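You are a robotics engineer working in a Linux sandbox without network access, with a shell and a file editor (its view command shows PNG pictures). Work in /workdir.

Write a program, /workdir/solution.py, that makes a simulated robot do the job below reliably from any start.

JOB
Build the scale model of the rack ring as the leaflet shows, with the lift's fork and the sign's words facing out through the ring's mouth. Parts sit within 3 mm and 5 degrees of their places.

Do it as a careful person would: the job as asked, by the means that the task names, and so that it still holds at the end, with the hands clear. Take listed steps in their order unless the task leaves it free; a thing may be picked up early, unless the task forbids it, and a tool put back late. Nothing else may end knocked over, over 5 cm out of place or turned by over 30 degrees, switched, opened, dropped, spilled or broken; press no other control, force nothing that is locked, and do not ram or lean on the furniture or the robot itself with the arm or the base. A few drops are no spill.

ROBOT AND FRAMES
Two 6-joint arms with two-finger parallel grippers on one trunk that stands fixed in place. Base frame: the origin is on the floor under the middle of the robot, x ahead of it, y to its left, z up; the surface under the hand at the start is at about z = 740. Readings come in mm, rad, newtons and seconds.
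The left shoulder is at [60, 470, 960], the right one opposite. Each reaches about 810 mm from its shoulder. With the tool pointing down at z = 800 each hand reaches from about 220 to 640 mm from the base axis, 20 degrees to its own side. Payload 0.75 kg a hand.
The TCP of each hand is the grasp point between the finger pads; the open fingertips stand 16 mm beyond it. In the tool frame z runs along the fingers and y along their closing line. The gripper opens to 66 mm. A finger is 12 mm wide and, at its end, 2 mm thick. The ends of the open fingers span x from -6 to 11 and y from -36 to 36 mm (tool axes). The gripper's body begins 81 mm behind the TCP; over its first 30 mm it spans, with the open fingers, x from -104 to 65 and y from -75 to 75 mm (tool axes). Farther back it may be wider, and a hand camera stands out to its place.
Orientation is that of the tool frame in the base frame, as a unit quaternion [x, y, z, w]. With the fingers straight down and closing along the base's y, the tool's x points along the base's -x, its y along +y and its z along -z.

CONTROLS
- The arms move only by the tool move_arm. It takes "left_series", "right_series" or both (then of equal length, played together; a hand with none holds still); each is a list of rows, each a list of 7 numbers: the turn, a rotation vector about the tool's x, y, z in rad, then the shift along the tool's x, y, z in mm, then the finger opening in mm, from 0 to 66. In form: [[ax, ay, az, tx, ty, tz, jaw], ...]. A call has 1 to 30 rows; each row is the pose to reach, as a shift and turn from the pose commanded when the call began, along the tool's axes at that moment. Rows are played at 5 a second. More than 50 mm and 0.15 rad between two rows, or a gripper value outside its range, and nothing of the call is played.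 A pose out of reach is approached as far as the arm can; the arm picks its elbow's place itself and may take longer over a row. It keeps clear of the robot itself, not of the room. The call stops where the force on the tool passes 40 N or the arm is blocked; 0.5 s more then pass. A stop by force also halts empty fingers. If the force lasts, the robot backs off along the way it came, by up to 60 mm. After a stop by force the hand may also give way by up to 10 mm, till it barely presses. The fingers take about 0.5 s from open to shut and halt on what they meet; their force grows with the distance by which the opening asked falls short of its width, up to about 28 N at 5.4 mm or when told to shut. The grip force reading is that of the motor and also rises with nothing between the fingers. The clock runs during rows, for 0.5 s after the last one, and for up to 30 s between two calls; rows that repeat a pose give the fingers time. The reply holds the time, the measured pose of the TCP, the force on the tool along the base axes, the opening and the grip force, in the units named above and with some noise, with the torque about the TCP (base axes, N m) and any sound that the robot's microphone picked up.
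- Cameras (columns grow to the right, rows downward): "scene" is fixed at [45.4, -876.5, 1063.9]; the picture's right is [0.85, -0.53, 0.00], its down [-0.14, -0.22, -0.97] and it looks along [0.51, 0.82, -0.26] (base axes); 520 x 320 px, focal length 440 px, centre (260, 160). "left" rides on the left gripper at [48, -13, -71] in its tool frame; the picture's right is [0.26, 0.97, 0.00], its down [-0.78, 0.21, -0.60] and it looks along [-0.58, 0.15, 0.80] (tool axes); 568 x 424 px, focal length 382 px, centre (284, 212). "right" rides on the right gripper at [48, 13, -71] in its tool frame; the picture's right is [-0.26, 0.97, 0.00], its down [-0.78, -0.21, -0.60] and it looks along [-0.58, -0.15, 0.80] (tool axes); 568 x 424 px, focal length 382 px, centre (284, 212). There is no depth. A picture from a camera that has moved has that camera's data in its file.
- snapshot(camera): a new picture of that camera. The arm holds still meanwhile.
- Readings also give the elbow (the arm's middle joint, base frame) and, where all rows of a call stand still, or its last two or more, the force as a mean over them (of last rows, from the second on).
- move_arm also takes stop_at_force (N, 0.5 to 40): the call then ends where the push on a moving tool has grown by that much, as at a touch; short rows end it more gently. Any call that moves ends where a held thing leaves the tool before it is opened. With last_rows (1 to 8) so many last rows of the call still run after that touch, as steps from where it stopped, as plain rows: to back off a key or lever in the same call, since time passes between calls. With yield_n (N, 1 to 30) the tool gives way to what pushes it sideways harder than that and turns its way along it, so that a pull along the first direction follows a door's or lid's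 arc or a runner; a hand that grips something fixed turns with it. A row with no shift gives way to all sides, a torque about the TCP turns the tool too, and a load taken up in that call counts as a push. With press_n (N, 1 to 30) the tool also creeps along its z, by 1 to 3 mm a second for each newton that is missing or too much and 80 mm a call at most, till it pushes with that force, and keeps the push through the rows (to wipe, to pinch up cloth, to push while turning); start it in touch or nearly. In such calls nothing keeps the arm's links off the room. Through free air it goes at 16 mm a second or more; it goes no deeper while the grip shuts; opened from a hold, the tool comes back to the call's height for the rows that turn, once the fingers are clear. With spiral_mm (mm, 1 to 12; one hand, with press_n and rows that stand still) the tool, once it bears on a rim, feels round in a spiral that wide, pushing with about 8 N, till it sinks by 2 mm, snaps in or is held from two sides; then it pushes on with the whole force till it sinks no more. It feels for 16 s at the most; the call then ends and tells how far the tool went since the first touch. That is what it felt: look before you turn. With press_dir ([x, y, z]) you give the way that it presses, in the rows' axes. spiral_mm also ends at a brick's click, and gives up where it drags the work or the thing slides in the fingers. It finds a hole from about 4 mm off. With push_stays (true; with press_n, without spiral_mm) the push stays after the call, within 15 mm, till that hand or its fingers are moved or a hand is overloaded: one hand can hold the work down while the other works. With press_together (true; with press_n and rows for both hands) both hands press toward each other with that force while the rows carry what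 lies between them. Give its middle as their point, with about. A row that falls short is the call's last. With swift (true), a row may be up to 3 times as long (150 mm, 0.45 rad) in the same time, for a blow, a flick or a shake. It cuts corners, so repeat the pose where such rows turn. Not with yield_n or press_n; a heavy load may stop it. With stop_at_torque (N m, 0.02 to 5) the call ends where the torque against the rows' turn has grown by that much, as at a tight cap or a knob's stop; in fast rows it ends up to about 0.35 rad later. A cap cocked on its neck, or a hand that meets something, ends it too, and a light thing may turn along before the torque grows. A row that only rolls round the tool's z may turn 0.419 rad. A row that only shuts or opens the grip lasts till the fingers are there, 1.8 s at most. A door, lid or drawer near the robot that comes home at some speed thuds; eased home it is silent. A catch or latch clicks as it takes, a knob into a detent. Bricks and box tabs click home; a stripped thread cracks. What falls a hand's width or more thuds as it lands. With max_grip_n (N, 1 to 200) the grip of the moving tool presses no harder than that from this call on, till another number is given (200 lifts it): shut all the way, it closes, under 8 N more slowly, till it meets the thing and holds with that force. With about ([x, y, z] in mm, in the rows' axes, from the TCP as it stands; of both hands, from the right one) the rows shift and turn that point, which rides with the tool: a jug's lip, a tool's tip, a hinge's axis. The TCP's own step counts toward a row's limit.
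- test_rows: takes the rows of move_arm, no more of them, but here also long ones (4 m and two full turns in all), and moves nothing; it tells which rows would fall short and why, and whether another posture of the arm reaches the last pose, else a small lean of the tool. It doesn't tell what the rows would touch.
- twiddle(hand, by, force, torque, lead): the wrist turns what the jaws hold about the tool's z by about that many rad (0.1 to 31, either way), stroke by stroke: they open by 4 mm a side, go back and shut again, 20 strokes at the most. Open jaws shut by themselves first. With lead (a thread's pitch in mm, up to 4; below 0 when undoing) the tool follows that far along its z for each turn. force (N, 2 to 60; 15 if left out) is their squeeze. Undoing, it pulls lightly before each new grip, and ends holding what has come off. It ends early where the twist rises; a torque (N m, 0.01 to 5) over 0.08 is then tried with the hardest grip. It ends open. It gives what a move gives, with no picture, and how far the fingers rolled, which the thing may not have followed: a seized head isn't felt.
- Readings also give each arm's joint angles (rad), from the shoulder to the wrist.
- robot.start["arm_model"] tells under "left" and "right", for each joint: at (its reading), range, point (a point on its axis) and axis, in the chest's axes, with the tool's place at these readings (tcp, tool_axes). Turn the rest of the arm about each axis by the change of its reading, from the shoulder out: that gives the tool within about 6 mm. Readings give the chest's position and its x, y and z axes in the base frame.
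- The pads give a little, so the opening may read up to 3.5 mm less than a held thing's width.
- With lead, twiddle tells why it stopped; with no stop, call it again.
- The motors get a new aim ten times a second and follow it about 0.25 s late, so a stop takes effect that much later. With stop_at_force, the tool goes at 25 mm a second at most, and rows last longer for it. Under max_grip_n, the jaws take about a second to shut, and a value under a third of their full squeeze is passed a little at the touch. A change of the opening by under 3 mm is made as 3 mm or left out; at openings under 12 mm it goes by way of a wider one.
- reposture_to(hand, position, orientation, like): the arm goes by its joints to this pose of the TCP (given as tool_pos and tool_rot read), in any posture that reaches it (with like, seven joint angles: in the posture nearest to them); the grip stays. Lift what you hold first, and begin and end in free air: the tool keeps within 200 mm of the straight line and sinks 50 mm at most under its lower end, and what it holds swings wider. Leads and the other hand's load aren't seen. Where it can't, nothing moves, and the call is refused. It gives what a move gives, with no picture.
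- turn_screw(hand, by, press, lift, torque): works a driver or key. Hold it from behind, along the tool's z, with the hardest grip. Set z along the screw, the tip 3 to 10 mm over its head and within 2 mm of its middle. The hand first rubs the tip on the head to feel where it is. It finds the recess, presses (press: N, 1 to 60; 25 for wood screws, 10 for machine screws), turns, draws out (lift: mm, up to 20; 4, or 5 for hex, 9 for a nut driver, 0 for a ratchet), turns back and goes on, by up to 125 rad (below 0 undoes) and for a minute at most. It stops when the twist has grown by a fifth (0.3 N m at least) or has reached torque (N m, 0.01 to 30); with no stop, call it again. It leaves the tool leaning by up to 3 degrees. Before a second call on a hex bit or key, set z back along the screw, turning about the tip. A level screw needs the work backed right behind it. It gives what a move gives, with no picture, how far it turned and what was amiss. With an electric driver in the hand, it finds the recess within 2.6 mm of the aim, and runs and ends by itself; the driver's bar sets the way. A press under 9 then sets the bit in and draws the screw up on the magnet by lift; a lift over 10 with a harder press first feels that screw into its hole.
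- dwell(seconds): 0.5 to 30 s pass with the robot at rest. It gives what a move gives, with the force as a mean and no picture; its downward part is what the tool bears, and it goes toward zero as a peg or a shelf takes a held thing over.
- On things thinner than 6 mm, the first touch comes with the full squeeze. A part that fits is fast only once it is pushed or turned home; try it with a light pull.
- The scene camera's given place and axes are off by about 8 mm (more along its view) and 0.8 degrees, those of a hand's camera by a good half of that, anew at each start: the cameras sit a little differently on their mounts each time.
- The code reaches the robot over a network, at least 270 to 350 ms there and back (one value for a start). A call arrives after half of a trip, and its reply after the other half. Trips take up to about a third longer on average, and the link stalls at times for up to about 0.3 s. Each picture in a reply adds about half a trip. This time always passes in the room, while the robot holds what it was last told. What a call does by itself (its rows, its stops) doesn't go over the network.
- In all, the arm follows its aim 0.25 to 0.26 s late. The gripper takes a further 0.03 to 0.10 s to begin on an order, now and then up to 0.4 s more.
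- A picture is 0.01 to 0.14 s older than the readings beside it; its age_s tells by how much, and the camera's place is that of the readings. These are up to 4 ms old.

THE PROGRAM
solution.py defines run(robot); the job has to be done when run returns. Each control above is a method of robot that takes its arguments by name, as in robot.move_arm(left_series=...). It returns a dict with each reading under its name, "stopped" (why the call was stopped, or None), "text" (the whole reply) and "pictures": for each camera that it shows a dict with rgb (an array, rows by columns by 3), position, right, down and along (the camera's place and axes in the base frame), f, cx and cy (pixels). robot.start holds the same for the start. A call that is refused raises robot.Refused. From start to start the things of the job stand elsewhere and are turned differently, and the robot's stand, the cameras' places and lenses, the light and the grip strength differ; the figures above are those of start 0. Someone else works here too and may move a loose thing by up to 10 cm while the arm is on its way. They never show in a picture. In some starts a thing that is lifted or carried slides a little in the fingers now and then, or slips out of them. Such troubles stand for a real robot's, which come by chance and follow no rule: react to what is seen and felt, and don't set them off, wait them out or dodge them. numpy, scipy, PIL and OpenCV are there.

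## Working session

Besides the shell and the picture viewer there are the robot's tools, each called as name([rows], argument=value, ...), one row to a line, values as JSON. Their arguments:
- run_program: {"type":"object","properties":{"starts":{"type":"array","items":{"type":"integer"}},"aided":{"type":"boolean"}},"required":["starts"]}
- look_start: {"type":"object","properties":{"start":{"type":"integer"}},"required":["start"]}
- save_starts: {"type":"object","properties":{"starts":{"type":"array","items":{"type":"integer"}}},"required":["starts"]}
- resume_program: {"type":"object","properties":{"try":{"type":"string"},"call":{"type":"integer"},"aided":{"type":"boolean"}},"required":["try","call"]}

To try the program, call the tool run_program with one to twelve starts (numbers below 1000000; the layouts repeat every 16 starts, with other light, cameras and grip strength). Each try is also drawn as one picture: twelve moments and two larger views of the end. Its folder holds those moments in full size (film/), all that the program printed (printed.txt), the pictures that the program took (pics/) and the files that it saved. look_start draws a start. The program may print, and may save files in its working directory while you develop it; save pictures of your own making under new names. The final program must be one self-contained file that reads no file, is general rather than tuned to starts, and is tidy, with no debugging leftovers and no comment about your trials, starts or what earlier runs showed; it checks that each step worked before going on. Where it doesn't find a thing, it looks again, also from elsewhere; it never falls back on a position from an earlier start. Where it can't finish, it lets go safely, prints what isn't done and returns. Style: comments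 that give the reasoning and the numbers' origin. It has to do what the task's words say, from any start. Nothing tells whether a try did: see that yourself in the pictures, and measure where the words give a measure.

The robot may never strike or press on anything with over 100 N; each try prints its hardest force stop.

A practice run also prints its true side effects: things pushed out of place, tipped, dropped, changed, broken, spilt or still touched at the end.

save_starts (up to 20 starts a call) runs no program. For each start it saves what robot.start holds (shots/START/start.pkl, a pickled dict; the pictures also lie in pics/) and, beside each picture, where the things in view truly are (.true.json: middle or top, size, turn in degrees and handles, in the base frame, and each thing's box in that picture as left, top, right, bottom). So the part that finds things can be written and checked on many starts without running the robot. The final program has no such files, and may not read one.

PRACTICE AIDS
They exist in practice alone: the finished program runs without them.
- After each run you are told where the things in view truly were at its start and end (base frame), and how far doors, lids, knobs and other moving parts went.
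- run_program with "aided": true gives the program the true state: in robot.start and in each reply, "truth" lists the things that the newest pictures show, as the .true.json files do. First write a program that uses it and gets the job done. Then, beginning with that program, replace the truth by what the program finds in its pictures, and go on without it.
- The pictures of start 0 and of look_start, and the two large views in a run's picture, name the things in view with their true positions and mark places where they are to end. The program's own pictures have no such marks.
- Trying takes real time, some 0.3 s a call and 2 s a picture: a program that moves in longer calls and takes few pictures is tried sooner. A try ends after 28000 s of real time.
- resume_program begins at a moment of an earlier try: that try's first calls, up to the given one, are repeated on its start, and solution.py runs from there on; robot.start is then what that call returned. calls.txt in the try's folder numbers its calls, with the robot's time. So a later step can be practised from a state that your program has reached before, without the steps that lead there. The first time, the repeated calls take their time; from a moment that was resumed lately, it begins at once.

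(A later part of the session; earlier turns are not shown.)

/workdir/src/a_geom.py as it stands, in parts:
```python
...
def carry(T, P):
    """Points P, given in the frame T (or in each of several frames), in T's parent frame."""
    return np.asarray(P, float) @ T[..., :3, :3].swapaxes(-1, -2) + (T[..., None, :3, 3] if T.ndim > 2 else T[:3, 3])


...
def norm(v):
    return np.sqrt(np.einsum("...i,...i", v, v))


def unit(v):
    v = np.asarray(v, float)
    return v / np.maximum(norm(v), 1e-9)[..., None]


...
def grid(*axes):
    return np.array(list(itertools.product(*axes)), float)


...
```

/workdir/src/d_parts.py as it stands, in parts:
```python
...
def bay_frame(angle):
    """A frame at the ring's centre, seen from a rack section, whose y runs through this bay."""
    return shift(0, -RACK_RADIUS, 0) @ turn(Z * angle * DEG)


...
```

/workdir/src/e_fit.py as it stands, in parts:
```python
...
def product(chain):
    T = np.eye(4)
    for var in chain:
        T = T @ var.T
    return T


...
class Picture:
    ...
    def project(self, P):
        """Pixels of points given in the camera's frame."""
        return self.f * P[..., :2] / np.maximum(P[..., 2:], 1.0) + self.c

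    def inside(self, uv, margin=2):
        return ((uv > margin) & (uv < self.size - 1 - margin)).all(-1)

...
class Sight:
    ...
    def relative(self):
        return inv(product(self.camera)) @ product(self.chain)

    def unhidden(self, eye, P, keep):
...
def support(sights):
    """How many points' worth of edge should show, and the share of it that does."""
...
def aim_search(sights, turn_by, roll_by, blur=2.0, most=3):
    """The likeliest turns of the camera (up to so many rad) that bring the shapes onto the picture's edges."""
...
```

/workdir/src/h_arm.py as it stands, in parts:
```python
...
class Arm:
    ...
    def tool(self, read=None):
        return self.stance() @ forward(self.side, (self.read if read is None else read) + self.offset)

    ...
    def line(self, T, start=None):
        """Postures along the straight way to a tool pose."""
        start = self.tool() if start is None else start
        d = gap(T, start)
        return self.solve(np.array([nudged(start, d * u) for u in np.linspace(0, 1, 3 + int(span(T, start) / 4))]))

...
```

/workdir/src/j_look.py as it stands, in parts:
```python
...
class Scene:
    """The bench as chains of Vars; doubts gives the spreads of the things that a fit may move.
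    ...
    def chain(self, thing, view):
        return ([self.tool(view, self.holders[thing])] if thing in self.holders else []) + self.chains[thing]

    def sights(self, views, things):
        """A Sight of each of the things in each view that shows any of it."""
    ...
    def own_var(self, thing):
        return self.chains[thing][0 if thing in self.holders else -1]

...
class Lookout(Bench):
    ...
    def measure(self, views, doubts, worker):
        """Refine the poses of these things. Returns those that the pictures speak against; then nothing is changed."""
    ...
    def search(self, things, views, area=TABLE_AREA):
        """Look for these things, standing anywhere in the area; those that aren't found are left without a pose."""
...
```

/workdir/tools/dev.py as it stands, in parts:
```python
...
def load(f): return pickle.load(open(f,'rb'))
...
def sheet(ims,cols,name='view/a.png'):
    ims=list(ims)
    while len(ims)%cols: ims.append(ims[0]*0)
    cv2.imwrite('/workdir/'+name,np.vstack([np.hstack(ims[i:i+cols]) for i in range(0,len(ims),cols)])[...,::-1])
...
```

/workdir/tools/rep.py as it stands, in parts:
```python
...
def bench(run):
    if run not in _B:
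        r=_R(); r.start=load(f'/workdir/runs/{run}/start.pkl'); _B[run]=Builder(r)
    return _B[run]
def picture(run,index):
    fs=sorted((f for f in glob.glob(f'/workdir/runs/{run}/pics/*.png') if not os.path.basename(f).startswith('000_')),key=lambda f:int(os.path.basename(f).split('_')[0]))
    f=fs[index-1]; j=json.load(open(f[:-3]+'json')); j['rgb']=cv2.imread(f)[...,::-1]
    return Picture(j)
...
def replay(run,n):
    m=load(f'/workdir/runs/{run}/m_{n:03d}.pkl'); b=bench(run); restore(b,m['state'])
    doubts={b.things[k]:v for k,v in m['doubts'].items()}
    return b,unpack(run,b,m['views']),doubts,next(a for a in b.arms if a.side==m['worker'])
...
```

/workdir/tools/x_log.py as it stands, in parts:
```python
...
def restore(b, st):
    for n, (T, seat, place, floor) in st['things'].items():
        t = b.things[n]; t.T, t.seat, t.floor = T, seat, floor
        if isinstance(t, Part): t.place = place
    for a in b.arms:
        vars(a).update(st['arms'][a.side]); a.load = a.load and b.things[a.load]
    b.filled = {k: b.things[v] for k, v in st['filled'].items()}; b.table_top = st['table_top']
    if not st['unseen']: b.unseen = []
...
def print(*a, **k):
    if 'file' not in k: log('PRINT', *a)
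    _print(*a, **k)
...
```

View /workdir/view/a.png

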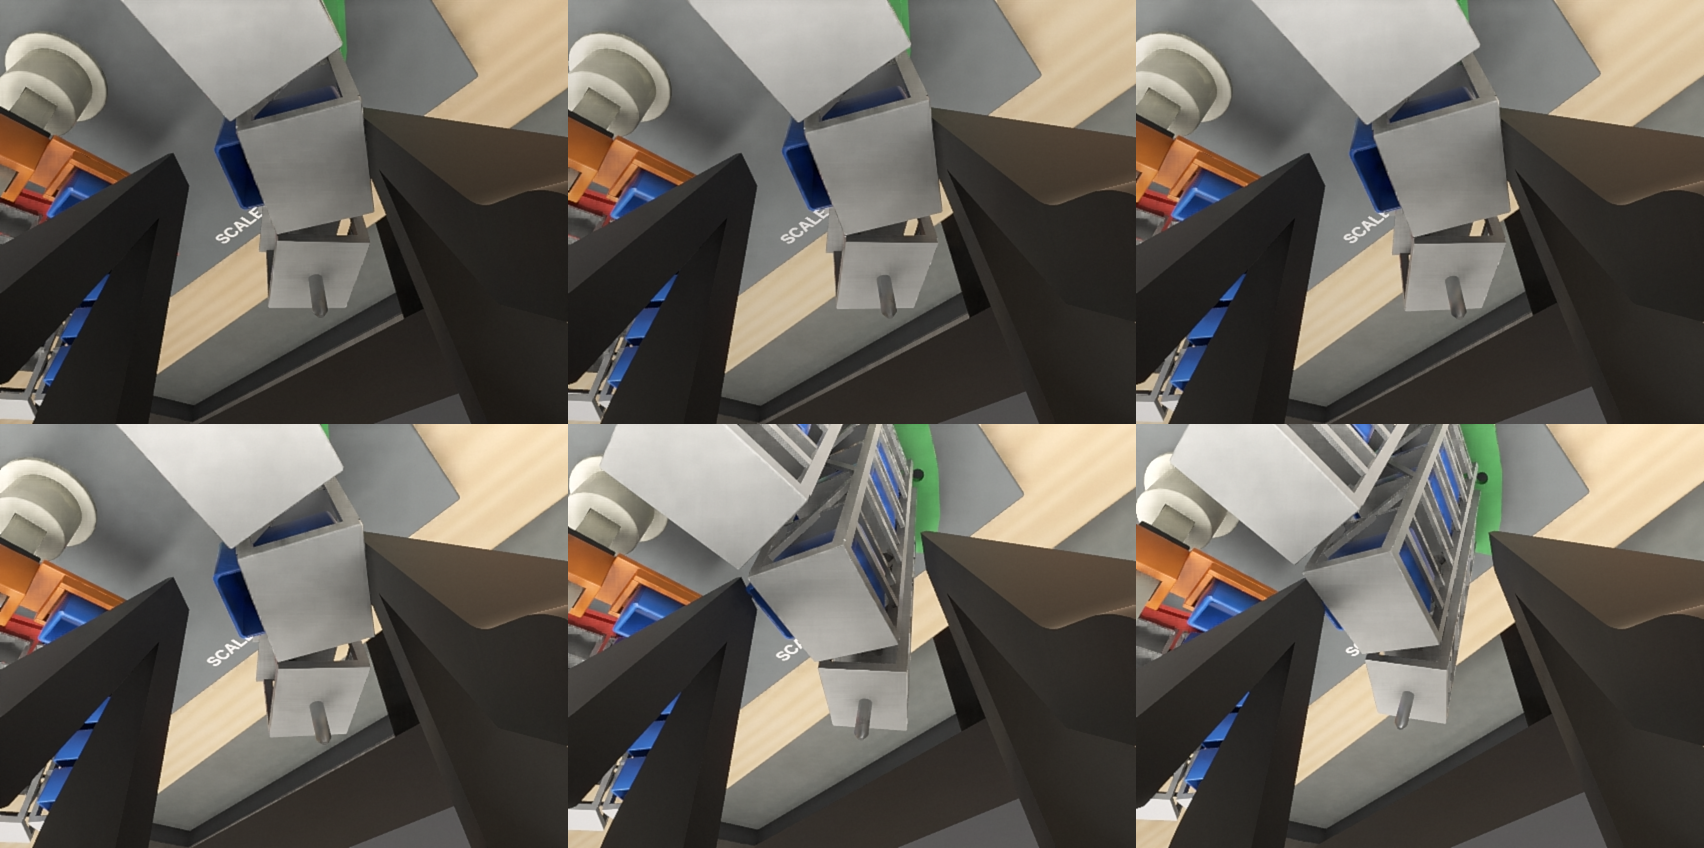

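```bash
cd /workdir && export OMP_NUM_THREADS=1 OPENBLAS_NUM_THREADS=1 && cat > /tmp/t30.py <<'EOF'
exec(open('/workdir/tools/rep.py').read())
import re
c=[]
for run in ('026_start4','026_start3','026_start6','026_start13'):
    for f in sorted(glob.glob(f'/workdir/runs/{run}/m_*.pkl')):
        m=load(f); n=int(f[-7:-4])
        if not any('rack' in k for k in m['doubts']): continue
        b=bench(run); restore(b,m['state']); arms={a.side:a for a in b.arms}
        for k,(side,idx,reads,w) in enumerate(m['views']):
            C=arms[side].tool(reads[side])@arms[side].mount
            for name in m['doubts']:
                if 'rack' not in name: continue
                T=b.things[name].T
                for sgn,y in ((1,BAY_OUT),(-1,BAY_IN)):
                    F=T@bay_frame(0); P=carry(F,[0,y,95]); r=C[:3,3]-P
                    uv=arms[side].lens.project(carry(inv(C),P[None]))
                    if arms[side].lens.inside(uv,60)[0]: c.append((sgn,sgn*unit(r)@F[:3,1]/norm(r),run,n,k,name))
ims=[]
for sgn in (1,-1):
    seen=set()
    for s,sc,run,n,k,name in sorted([x for x in c if x[0]==sgn],key=lambda x:-x[1]):
        if (run,name) in seen: continue
        seen.add((run,name))
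        b,views,doubts,w=replay(run,n); got={}
        init=Scene.__init__
        def spy(self,*a,**k): init(self,*a,**k); got['s']=self
        Scene.__init__=spy; am=b.measure(views,doubts,w); Scene.__init__=init
        S=[x for x in got['s'].sights(views,doubts) if x.view is views[k] and x.thing.name==name]
        if not S or am: continue
        S=S[0]; xs=np.arange(-20,20,0.125); zs=np.arange(114,60,-0.125)
        Pz=np.stack(np.broadcast_arrays(xs[None],BAY_OUT if sgn>0 else BAY_IN,zs[:,None]),-1)
        uv=S.picture.project(carry(S.relative()@bay_frame(0),Pz.reshape(-1,3))).reshape(len(zs),len(xs),2).astype(np.float32)
        im=cv2.remap(S.picture.rgb,uv,None,cv2.INTER_CUBIC).copy()
        for z in range(60,114,2):
            y=int((114-z)*8); cv2.line(im,(0,y),(14 if z%10==0 else 6,y),(255,255,0),1)
            if z%10==0: cv2.putText(im,str(z),(15,y+4),0,0.4,(255,255,0),1)
        ims.append(im); print(sgn,run,n,k,name,round(1/sc))
        if len(ims)%4==0: break
sheet(ims,4,'view/a.png')
EOF
python /tmp/t30.py
```

```text
1 026_start4 75 0 plain rack section 3 169
1 026_start3 47 0 plain rack section 1 182
1 026_start3 89 1 green-footed rack section 236
1 026_start3 112 0 red-footed rack section 502
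-1 026_start4 38 0 plain rack section 1 241
-1 026_start13 47 0 plain rack section 3 243
-1 026_start13 56 0 plain rack section 1 250
-1 026_start4 75 1 plain rack section 3 257
```

View /workdir/view/a.png

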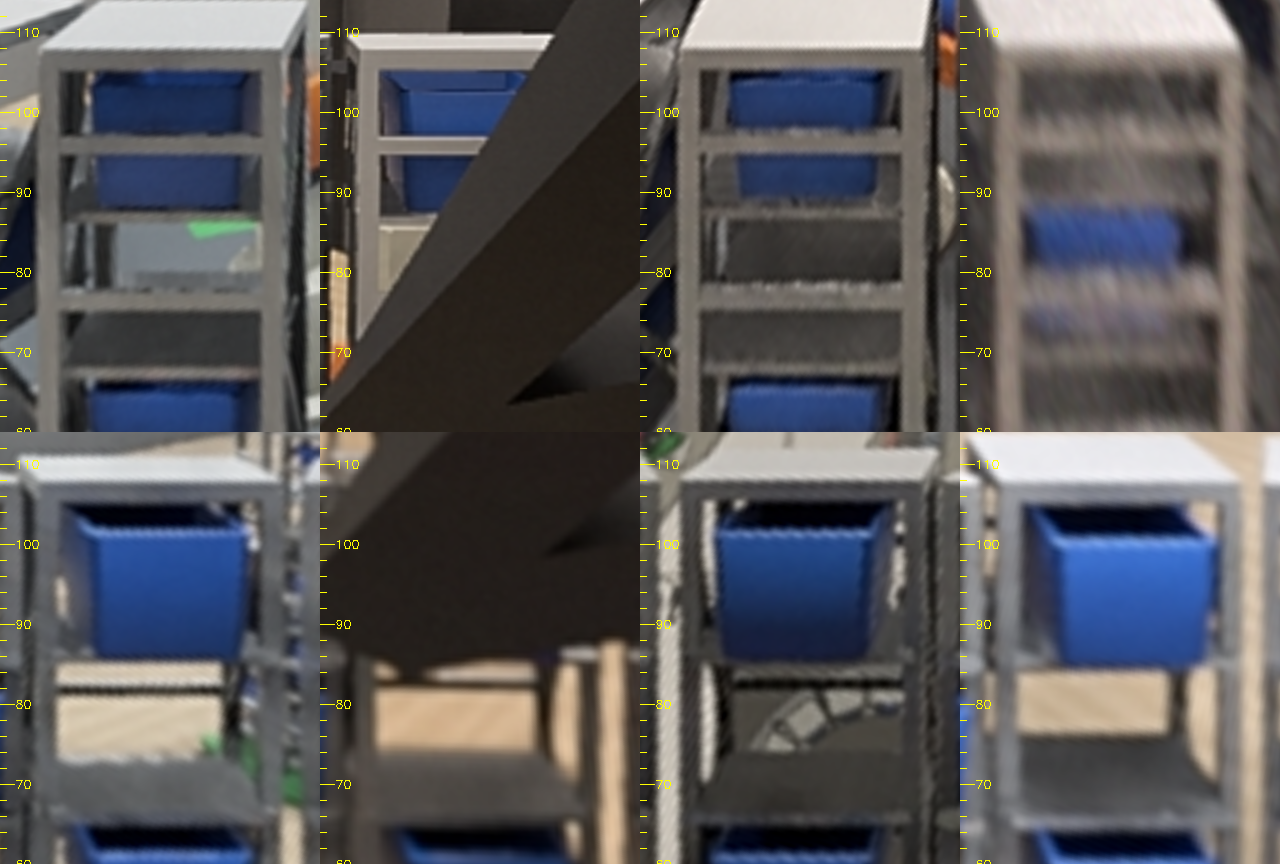

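```bash
cd /workdir && for s in 4 3 6 13; do python - <<EOF
L=open('runs/026_start$s/log.txt').read().split('\n')
import re
for i,l in enumerate(L):
    if 'grip [38' in l:
        w=re.search(r'width (\S+)',l)[1]
        ms=[]
        for x in L[i+1:]:
            if ' grip ' in x: break
            m=re.match(r'\[.*?\] m\d+ ',x)
            if m: ms.append(x.split('|')[-1].split(']',1)[-1] if '|' not in x else x.split('|')[-1])
        h=[x for x in L[:i] if 'home_in' in x][-1].split()[-1]
        print($s,w,h,' ; '.join(re.sub(r'\s+',' ',re.sub(r'^.*?(\d+/)',r'\1',m,count=1)) for m in ms[:2]), 'minsup', min(float(re.findall(r'/(\d\.\d+)',m)[-1]) for m in ms))
EOF
done; awk '/ADVANCE back/{f=1} f{print} /wouldn/{exit}' runs/026_start4/log.txt | grep -v "glide miss" | cut -c1-190 | sed -n '18,50p'
```

```text
4 23.2 ] 112/0.81 [-0.29 0.01 -2.57 -2.73 -0.26 0.43] ; 110/0.71 [ 0.18 0.4 0.38 -1.07 0.51 -0.08] minsup 0.71
4 23.2 -0.67] 111/0.85 [-0.02 0.09 1.27 0.39 -3.65 -0.18] ; 112/0.84 [ 0.1 0.09 -0.08 -0.28 0.27 -0.11] minsup 0.68
4 30.4 0.18] 175/0.84 [-0.02 0.17 0.21 -0.09 -0.45 0.22] ; 174/0.81 [ 0.08 -0.03 -0.04 -0.09 0.2 -0.17] minsup 0.69
4 22.6 0.47] 119/0.83 [-0.77 0.59 -0.07 -2.22 -5.48 0.61] ; 120/0.83 [-0.47 -0.38 0.32 0.73 -0.92 0.15] minsup 0.82
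4 29.4 -1.89] 190/0.83 [ 0.34 -0.15 -0.09 -0. 0.81 0.3 ] ; 194/0.83 [-0.18 0.23 0.09 -0.47 -0.26 -0.07] minsup 0.77
3 23.2 0.04] 95/0.81 [-0.42 0.11 -1.46 -2.9 0.65 -0.26] ; 97/0.83 [ 0.24 -0.28 0.19 0.42 0.51 0.07] minsup 0.63
3 30.5 -0.28] 176/0.83 [ 0.13 0.04 -0.03 0.42 0.3 0.21] ; 175/0.80 [ 0.05 -0.02 0.06 0.06 0.27 0.07] minsup 0.74
3 29.7 -0.13] 150/0.76 [ 0.27 -0.07 0.1 0.51 0.31 0.34] ; 150/0.79 [ 0.03 -0.05 -0.07 0.06 0.09 0.11] minsup 0.72
3 21.8 -0.53] 121/0.82 [ 0.1 0.16 0.37 3.32 -1.56 0.66] ; 123/0.79 [-0.1 -0.35 -0.12 0.7 -0.15 -0.06] minsup 0.79
3 23.2 0.43] 149/0.59 [ 3.68 -2.77 0.01 2.11 7.96 -1.52] ; 141/0.59 [-1.04 0.99 0.12 -1.61 -1.86 0.24] minsup 0.54
3 30.4 -0.42] 206/0.77 [-0.35 0.11 0.01 0.04 -0.19 -0.29] ; 205/0.77 [ 0.08 -0. 0.07 -0.05 0.14 0.06] minsup 0.7
6 30.5 0.29] 148/0.79 [0.25 0.16 0.76 0.02 0.53 0.06] ; 147/0.82 [ 0.16 -0.15 -0.07 0.28 0.37 0.14] minsup 0.79
6 30.5 -0.53] 142/0.81 [-0.14 0.33 0.13 -0.85 -1.41 0.02] ; 141/0.81 [-0.06 0.07 0.02 -0.16 -0.11 0.06] minsup 0.81
6 30.5 0.15] 176/0.83 [ 0.02 0. -0.15 0.21 0.34 0.04] ; 179/0.83 [ 0.1 -0.14 0.04 0.22 0.33 -0.04] minsup 0.77
6 29.8 -0.78] 148/0.83 [ 0.05 -0.31 0.01 0.9 0.07 0.04] ; 148/0.80 [ 0.21 -0.01 -0.06 -0.04 0.44 0.22] minsup 0.77
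6 21.8 ] 123/0.82 [-0.67 -0.04 0.02 -1.55 -5.03 1.24] ; 122/0.83 [ 0.21 -0.13 0.08 0.27 0.38 -0.02] minsup 0.81
6 29.5 -1.66] 199/0.83 [ 0.06 -0.02 -0.06 -0.16 0.08 -0.12] ; 192/0.83 [-0.11 0.18 0.02 -0.36 -0.11 0. ] minsup 0.78
13 29.8 -0.14] 149/0.77 [-0.4 0.96 0.53 -1.82 -1.72 0.9 ] ; 150/0.81 [-0.59 0.12 -0.33 -0.03 -1.48 -0.56] minsup 0.77
13 30.7 0.27] 140/0.82 [ 0.08 0.12 -0.13 -0.59 -0.04 -0.04] ; 140/0.83 [ 0.06 0.12 0.03 -0.25 0.09 0.05] minsup 0.81
13 23.7 0.34] 114/0.84 [-0.47 0.01 2.95 -2.1 -2.24 0.09] ; 115/0.85 [ 0.44 0.01 -0.1 -0.11 0.95 0.01] minsup 0.73
13 30.4 0.11] 139/0.81 [ 0.05 0.16 -0.44 -0.42 -0.51 0.3 ] ; 139/0.75 [-0.13 -0.08 -0.08 0.31 -0.3 -0.22] minsup 0.75
13 21.8 -0.48] 212/0.81 [-0.05 -0.25 -0.32 -0.43 3.79 0.48] ; 211/0.82 [ 0.03 0.17 0.12 -0.38 -0.02 -0.03] minsup 0.71
13 30.4 -0.79] 186/0.83 [-0.1 -0.16 0.2 0.25 -0.5 0.31] ; 187/0.83 [ 0.01 0.16 -0.03 -0.31 0.04 -0.13] minsup 0.77
[418 694s] m45  board 221/0.85 165/0.88 [-0.45  0.07 -0.14  0.29 -0.17  0.24] | plain ra 102/0.76 111/0.84 [ 0.01  0.06 -0.02 -0.14  0.04  0.04]
[424 702s] m46  board 238/0.84 162/0.87 [ 0.05 -0.15  0.05  0.18 -0.05  0.06] | plain ra 151/0.71 108/0.76 [-0.3  -0.1  -0.15  0.11 -0.54  0.32]
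[427 706s]    slide [-0. -0. -2.] -> [-0.28 -0.03 -1.19] F [6.9, -7.0, -1.1] z 766.2
[427 706s]   poised [ 0.02  0.14  0.12 -1.   -0.26  5.77]
[431 709s] m47  board 233/0.86 169/0.87 [ 0.14  0.08  0.   -0.13  0.12 -0.13] | plain ra 151/0.73 109/0.83 [ 0.58 -0.93 -0.04  1.68  1.11 -0.13]
[434 713s]    slide [-0. -0. -2.] -> [ 0.05  0.09 -1.45] F [1.1, -0.8, 2.2] z 770.0
[434 713s]   poised [ 0.18 -0.18 -0.23  0.69  0.62  9.88]
[438 716s] m48  board 229/0.84 186/0.86 [-0.11 -0.26 -0.   -0.01 -0.12  0.25] | plain ra 150/0.65 111/0.79 [ 0.48 -0.54  0.02  1.02  0.91 -0.14]
[439 718s]     creep [ 0.88 -2.4   3.92] -> [-0.86 -0.16 -1.86] F [-4.6, 5.6, -0.3] [ 0.23  0.83 -0.51 -0.72 -0.25  5.83]
[440 720s]     creep [ 0.4  -0.64 -1.52] -> [ 0.65 -0.75 -0.52] F [-6.0, 6.7, 0.9] [ 0.37  0.86 -0.52  0.05  0.55  5.34]
[441 720s]     creep [ 0.   -0.44 -1.64] -> [ 0.07 -0.14  0.04] F [-4.2, 4.4, 0.8] [ 0.39  0.85 -0.51  0.23  0.65  5.39]
[442 722s]     creep [-1.96  1.04  1.76] -> [-0.51  0.07 -1.79] F [4.2, -2.6, 1.3] [ 0.3   0.94 -0.45 -0.09  0.03  3.51]
[443 723s]     creep [-0.44 -0.16 -3.4 ] -> [-0.8   0.02 -3.19] F [3.8, -3.7, 0.2] [ 0.31  0.95 -0.32 -0.28 -0.63  0.31]
[444 724s]     creep [-0.16  0.16 -5.  ] -> [ 0.81 -0.28 -0.87] F [1.4, 0.3, 2.5] [ 0.54  0.68 -0.16  0.54  0.69 -0.26]
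[445 725s]     creep [-0.48  0.12 -0.2 ] -> [ 0.12 -0.34 -0.05] F [4.1, -2.2, 3.3] [ 0.51  0.5  -0.07  1.2   0.79 -0.18]
[446 726s]     creep [-0.44  0.6   2.2 ] -> [ 0.08 -0.14 -0.04] F [6.1, -4.7, 2.9] [ 0.59  0.46 -0.11  1.43  0.98 -0.16]
[447 727s]     creep [-0.6   0.44  1.04] -> [-0.21  0.2  -0.09] F [8.2, -7.0, 2.9] [ 0.63  0.27 -0.02  1.54  0.94 -0.08]
[447 727s]   home_in depth 2.5 False creeps 9 off [ 0.63  0.27 -0.02  1.54  0.94 -0.08]
[450 730s]    slide [-0. -0. -2.] -> [-0.38  0.83 -2.91] F [7.6, -7.6, -1.4] z 766.1
[450 730s]   poised [-0.05  0.2  -0.04 -0.66  0.13  5.22]
[454 733s] m49  board 234/0.82 175/0.87 [ 0.27  0.35 -0.06 -0.1   0.01  0.26] | plain ra 151/0.63 113/0.81 [ 0.88 -0.73 -0.22  1.26  1.66 -0.38]
[457 738s]    slide [-0. -0. -2.] -> [-0.61  0.12 -2.42] F [-0.9, 0.1, 1.9] z 768.9
[457 738s]   poised [ 0.29 -0.18  0.32 -0.71  1.5   8.44]
[461 741s] m50  board 231/0.82 188/0.86 [ 0.    0.04  0.    0.16  0.01 -0.02] | plain ra 147/0.63 114/0.76 [ 0.16 -0.05 -0.03  0.08  0.29 -0.07]
[462 743s]     creep [-1.36 -1.36 -1.52] -> [ 0.22 -0.14 -0.39] F [-0.7, 1.9, 1.8] [ 0.39 -0.01  0.32 -0.85  1.48  7.03]
[463 744s]     creep [ 3.76  3.6  -1.52] -> [-1.47  0.67 -5.66] F [-8.1, 5.2, 0.5] [-0.02  0.39 -0.06 -2.31 -0.97  0.9 ]
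[464 745s]     creep [ 4.52 -4.48  5.56] -> [ 4.46 -2.35  3.85] F [-7.5, 8.0, -0.3] [ 0.12  0.61 -0.51  0.28  3.11  4.64]
[465 746s]     creep [-6.   -5.12  6.  ] -> [-0.61 -0.88  0.92] F [-4.4, 6.1, -2.0] [-0.09  0.99  0.06  0.16  2.46  5.2 ]
[466 747s]     creep [-3.76  0.6  -0.92] -> [-1.23  0.22 -4.57] F [7.3, -5.6, 1.0] [-0.1   1.17  0.18 -0.59  1.33  0.49]
[467 748s]     creep [ 2.28  2.56 -2.6 ] -> [-0.27  0.41 -0.19] F [7.2, -6.0, 1.1] [-0.08  0.88  0.28 -0.51  1.23  0.53]
[468 749s]     creep [-5.72 -5.84  1.4 ] -> [-0.22 -0.34 -0.07] F [4.0, -1.7, 2.0] [ 0.    0.99  0.51 -0.49  1.29  0.41]
[469 750s]     creep [-1.64 -0.44 -1.2 ] -> [-0.15  0.04  0.04] F [7.9, -4.4, 2.1] [ 0.07  0.98  0.6  -0.57  1.34  0.48]
[470 751s]     creep [ 2.84  3.16 -3.48] -> [-0.03 -0.21  0.15] F [6.1, -2.8, 1.5] [ 0.15  0.84  0.62 -0.1   1.47  0.77]
```

```bash
cd /workdir && export OMP_NUM_THREADS=1 OPENBLAS_NUM_THREADS=1 && cat > /tmp/t31.py <<'EOF'
exec(open('/workdir/tools/rep.py').read())
def variant(b,views,doubts,w,reaches,dojog):
    scene=Scene(b,doubts,w); sights=scene.sights(views,doubts)
    old={t:product(scene.chain(t,views[-1])) for t in doubts}
    if dojog:
        for thing in doubts:
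            own=[s for s in sights if s.thing is thing and s.view.arm is w]
            if own: jog(scene.own_var(thing),own)
    for view in (v for v in views if v.arm is not w):
        for camera in aim_search([s for s in sights if s.view is view],0.02,0.006,most=1):
            scene.tool(view,view.arm).T=camera@inv(view.arm.mount)
    fit(sights,reaches)
    t=list(doubts)[-1]
    return ' '.join('%.2f'%support([s for s in sights if s.thing is t and s.view is v])[1] for v in views)+' '+str((gap(product(scene.chain(t,views[-1])),old[t])*_U).round(1))
for run,ns in (('026_start3',(85,86,87)),('026_start4',(46,47,48,49,50))):
    for n in ns:
        b,views,doubts,w=replay(run,n)
        print(run,n,*[variant(b,views,doubts,w,r,j) for r,j in (((5,3,2),1),((5,3,2),0),((2,2),0))],sep=' | ')
EOF
python /tmp/t31.py; grep -B1 -h "SITS .*rack.* False" runs/026_start{4,13,6}/log.txt | grep " m[0-9]" | cut -c1-200; python tools/rep.py 026_start4 46 49
```

```text
026_start3 | 85 | 0.54 [ 0.  -0.1  0.1  0.1  0.1 -0.1] | 0.54 [ 0.  -0.1  0.1  0.1  0.1 -0.1] | 0.56 [-0.1  0.   0.2  0.1  0.1  0.6]
026_start3 | 86 | 0.54 [ 0.2 -0.1  0.2  0.3  0.3 -0.1] | 0.54 [ 0.2 -0.1  0.2  0.3  0.3 -0.1] | 0.55 [-0.   0.1  0.2 -0.   0.2  0.4]
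026_start3 | 87 | 0.59 [ 0.  0.  0. -0.  0. -0.] | 0.59 [ 0.  0.  0. -0.  0. -0.] | 0.59 [ 0.   0.   0.  -0.1  0.   0. ]
026_start4 | 46 | 0.77 0.76 [-0.3 -0.1 -0.1  0.1 -0.5  0.3] | 0.77 0.76 [-0.3 -0.1 -0.1  0.1 -0.5  0.3] | 0.76 0.75 [-0.3 -0.1 -0.1  0.  -0.6  0.3]
026_start4 | 47 | 0.73 0.83 [ 0.6 -0.9 -0.   1.7  1.1 -0.1] | 0.73 0.83 [ 0.6 -0.9 -0.   1.7  1.1 -0.1] | 0.76 0.78 [ 0.   0.  -0.1 -0.1  0.1 -0. ]
026_start4 | 48 | 0.75 0.79 [ 0.5 -0.5  0.   1.   0.9 -0.1] | 0.75 0.79 [ 0.5 -0.5  0.   1.   0.9 -0.1] | 0.75 0.79 [ 0.5 -0.6  0.   1.1  0.9 -0.1]
026_start4 | 49 | 0.68 0.81 [ 0.9 -0.7 -0.2  1.3  1.7 -0.4] | 0.68 0.81 [ 0.9 -0.7 -0.2  1.3  1.7 -0.4] | 0.70 0.73 [ 0.2  0.3 -0.2 -0.6  0.4 -0.3]
026_start4 | 50 | 0.68 0.76 [ 0.2 -0.1 -0.   0.1  0.3 -0.1] | 0.68 0.76 [ 0.2 -0.1 -0.   0.1  0.3 -0.1] | 0.67 0.76 [ 0.2 -0.1 -0.   0.2  0.3 -0.1]
[675 971s] m64  board 216/0.76 322/0.86 [ 0.28  0.01 -0.14 -0.22  0.3   0.22] | plain ra 128/0.64 150/0.75 [ 1.63 -1.55 -0.26  2.4   3.09 -0.56]
[681 978s] m65  board 248/0.76 246/0.84 [-0.02 -0.05  0.02  0.65  0.35 -1.02] | plain ra 245/0.52 140/0.76 [-0.12  0.03  0.08  0.95  0.15 -0.61]
[749 1072s] m74  board 150/0.72 216/0.85 [ 0.24  0.06 -0.12  0.08  0.22  0.09] | plain ra 171/0.67 181/0.80 [ 2.72  0.57  0.29 -0.97  4.46  0.22]
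[870 1251s] m91  board 108/0.79 [-0.15  0.06  0.14 -0.81 -0.04 -0.53] | green-fo 176/0.81 [-1.44  0.29 -0.15 -2.67 -4.65 -0.44]
[528 875s] m57  board 242/0.84 330/0.86 [-0.11 -0.37 -0.    0.31  0.07 -0.2 ] | plain ra 200/0.64 150/0.75 [ 1.8  -0.7  -0.84  2.49  3.07 -0.31]
[534 883s] m58  board 284/0.84 207/0.82 [ 0.23  0.46 -0.09 -0.53  0.24 -0.48] | plain ra 234/0.63 180/0.68 [-0.65  0.4  -0.23 -0.68 -1.4  -1.41]
[542 886s] m56  board 253/0.85 281/0.86 [ 0.06 -0.33 -0.08  0.27 -0.08  0.37] | plain ra 175/0.58 196/0.81 [ 2.01 -0.43  0.66  2.94  3.01 -0.21]
```

View /workdir/view/a.png

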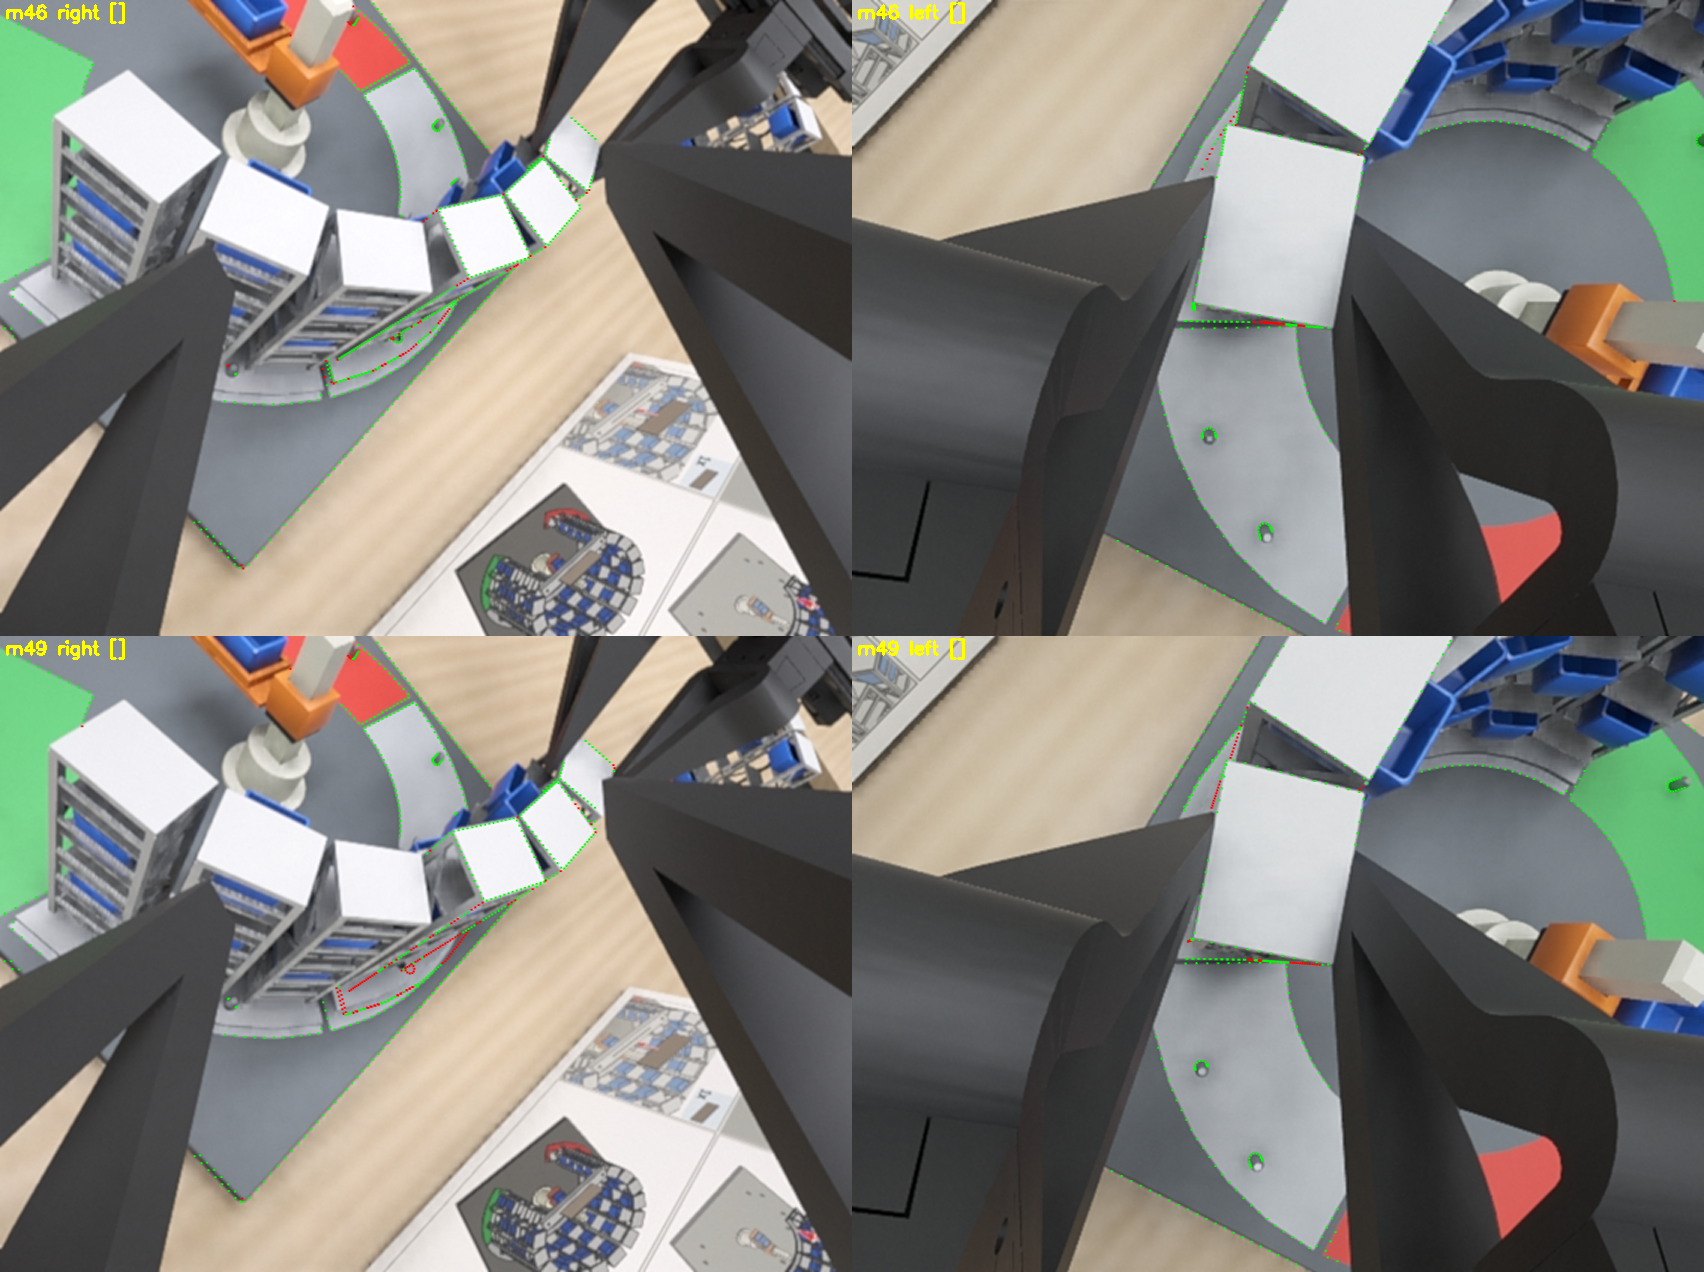

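```bash
cd /workdir && export OMP_NUM_THREADS=1 OPENBLAS_NUM_THREADS=1 && cat > /tmp/t32.py <<'EOF'
exec(open('/workdir/tools/rep.py').read())
ims=[]
for run in ('026_start4','026_start3','026_start6','026_start13'):
    for f in sorted(glob.glob(f'/workdir/runs/{run}/m_*.pkl')):
        m=load(f); n=int(f[-7:-4]); b=bench(run); restore(b,m['state']); sign=b.things['sign']; arms={a.side:a for a in b.arms}
        for k,(side,idx,reads,w) in enumerate(m['views']):
            C=arms[side].tool(reads[side])@arms[side].mount; M=inv(C)@sign.T; eye=inv(M)[:3,3]-[0,0,16]
            if norm(eye)>330 or abs(unit(eye)[1])<0.3 or not arms[side].lens.inside(arms[side].lens.project(carry(M,[[0,0,16]])),30)[0] or M[2,3]<20: continue
            b,views,doubts,wk=replay(run,n); v=views[k]
            ss=Scene(b,{}).sights([v],[sign])
            if not ss: continue
            s=ss[0]; y=1.62*np.sign(eye[1])
            P=grid(np.arange(-32,32.1,1.0),[y],np.arange(11,23,2.0)); uv=v.picture.project(carry(M,P))
            keep=s.unhidden(inv(M)[:3,3],P,np.flatnonzero(v.picture.inside(uv)))
            if len(keep)<100: continue
            px=np.rint(uv[keep]).astype(int).T[::-1]
            br=v.picture.rgb[tuple(px)].mean(1); g=np.hypot(v.picture.gx[tuple(px)][:,0],v.picture.gy[tuple(px)][:,0])
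            lo,hi=np.percentile(br,[15,85])
            ims.append((run[-2:],n,side,'front' if y>0 else 'back',round(norm(eye)),round(abs(unit(eye)[1]),2),len(keep),round(1-lo/hi,2),round(np.median(g)/hi,3),round(np.median(g)/v.picture.grain,1)))
for fr in ('front','back'):
    for r in [x for x in ims if x[3]==fr][::2][:22]: print(*r)
EOF
python /tmp/t32.py
```

```text
t4 9 right front 219 0.47 222 0.75 0.166 23.4
t3 48 left front 254 0.32 390 0.42 0.106 3.8
t3 50 left front 260 0.31 390 0.37 0.108 3.7
t3 52 left front 258 0.31 390 0.4 0.097 3.6
t3 130 left front 199 0.3 390 0.42 0.089 5.9
t3 132 left front 184 0.35 390 0.57 0.107 7.6
t6 1 right front 276 0.82 149 0.85 0.217 34.7
t6 3 right front 214 0.75 371 0.84 0.19 30.6
13 28 right front 251 0.75 136 0.81 0.226 25.4
13 46 right front 253 0.44 369 0.81 0.185 22.6
t4 105 left back 273 0.78 353 0.14 0.004 0.8
t4 107 left back 282 0.74 326 0.22 0.005 0.9
t3 47 right back 181 0.5 294 0.21 0.012 2.4
t3 49 right back 181 0.5 292 0.22 0.011 2.3
t3 51 right back 178 0.5 290 0.22 0.011 2.3
t3 53 right back 177 0.51 294 0.19 0.01 2.1
t6 75 right back 276 0.41 340 0.12 0.016 3.6
t6 95 left back 251 0.69 341 0.09 0.007 0.9
t6 97 left back 252 0.68 390 0.28 0.023 3.1
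```

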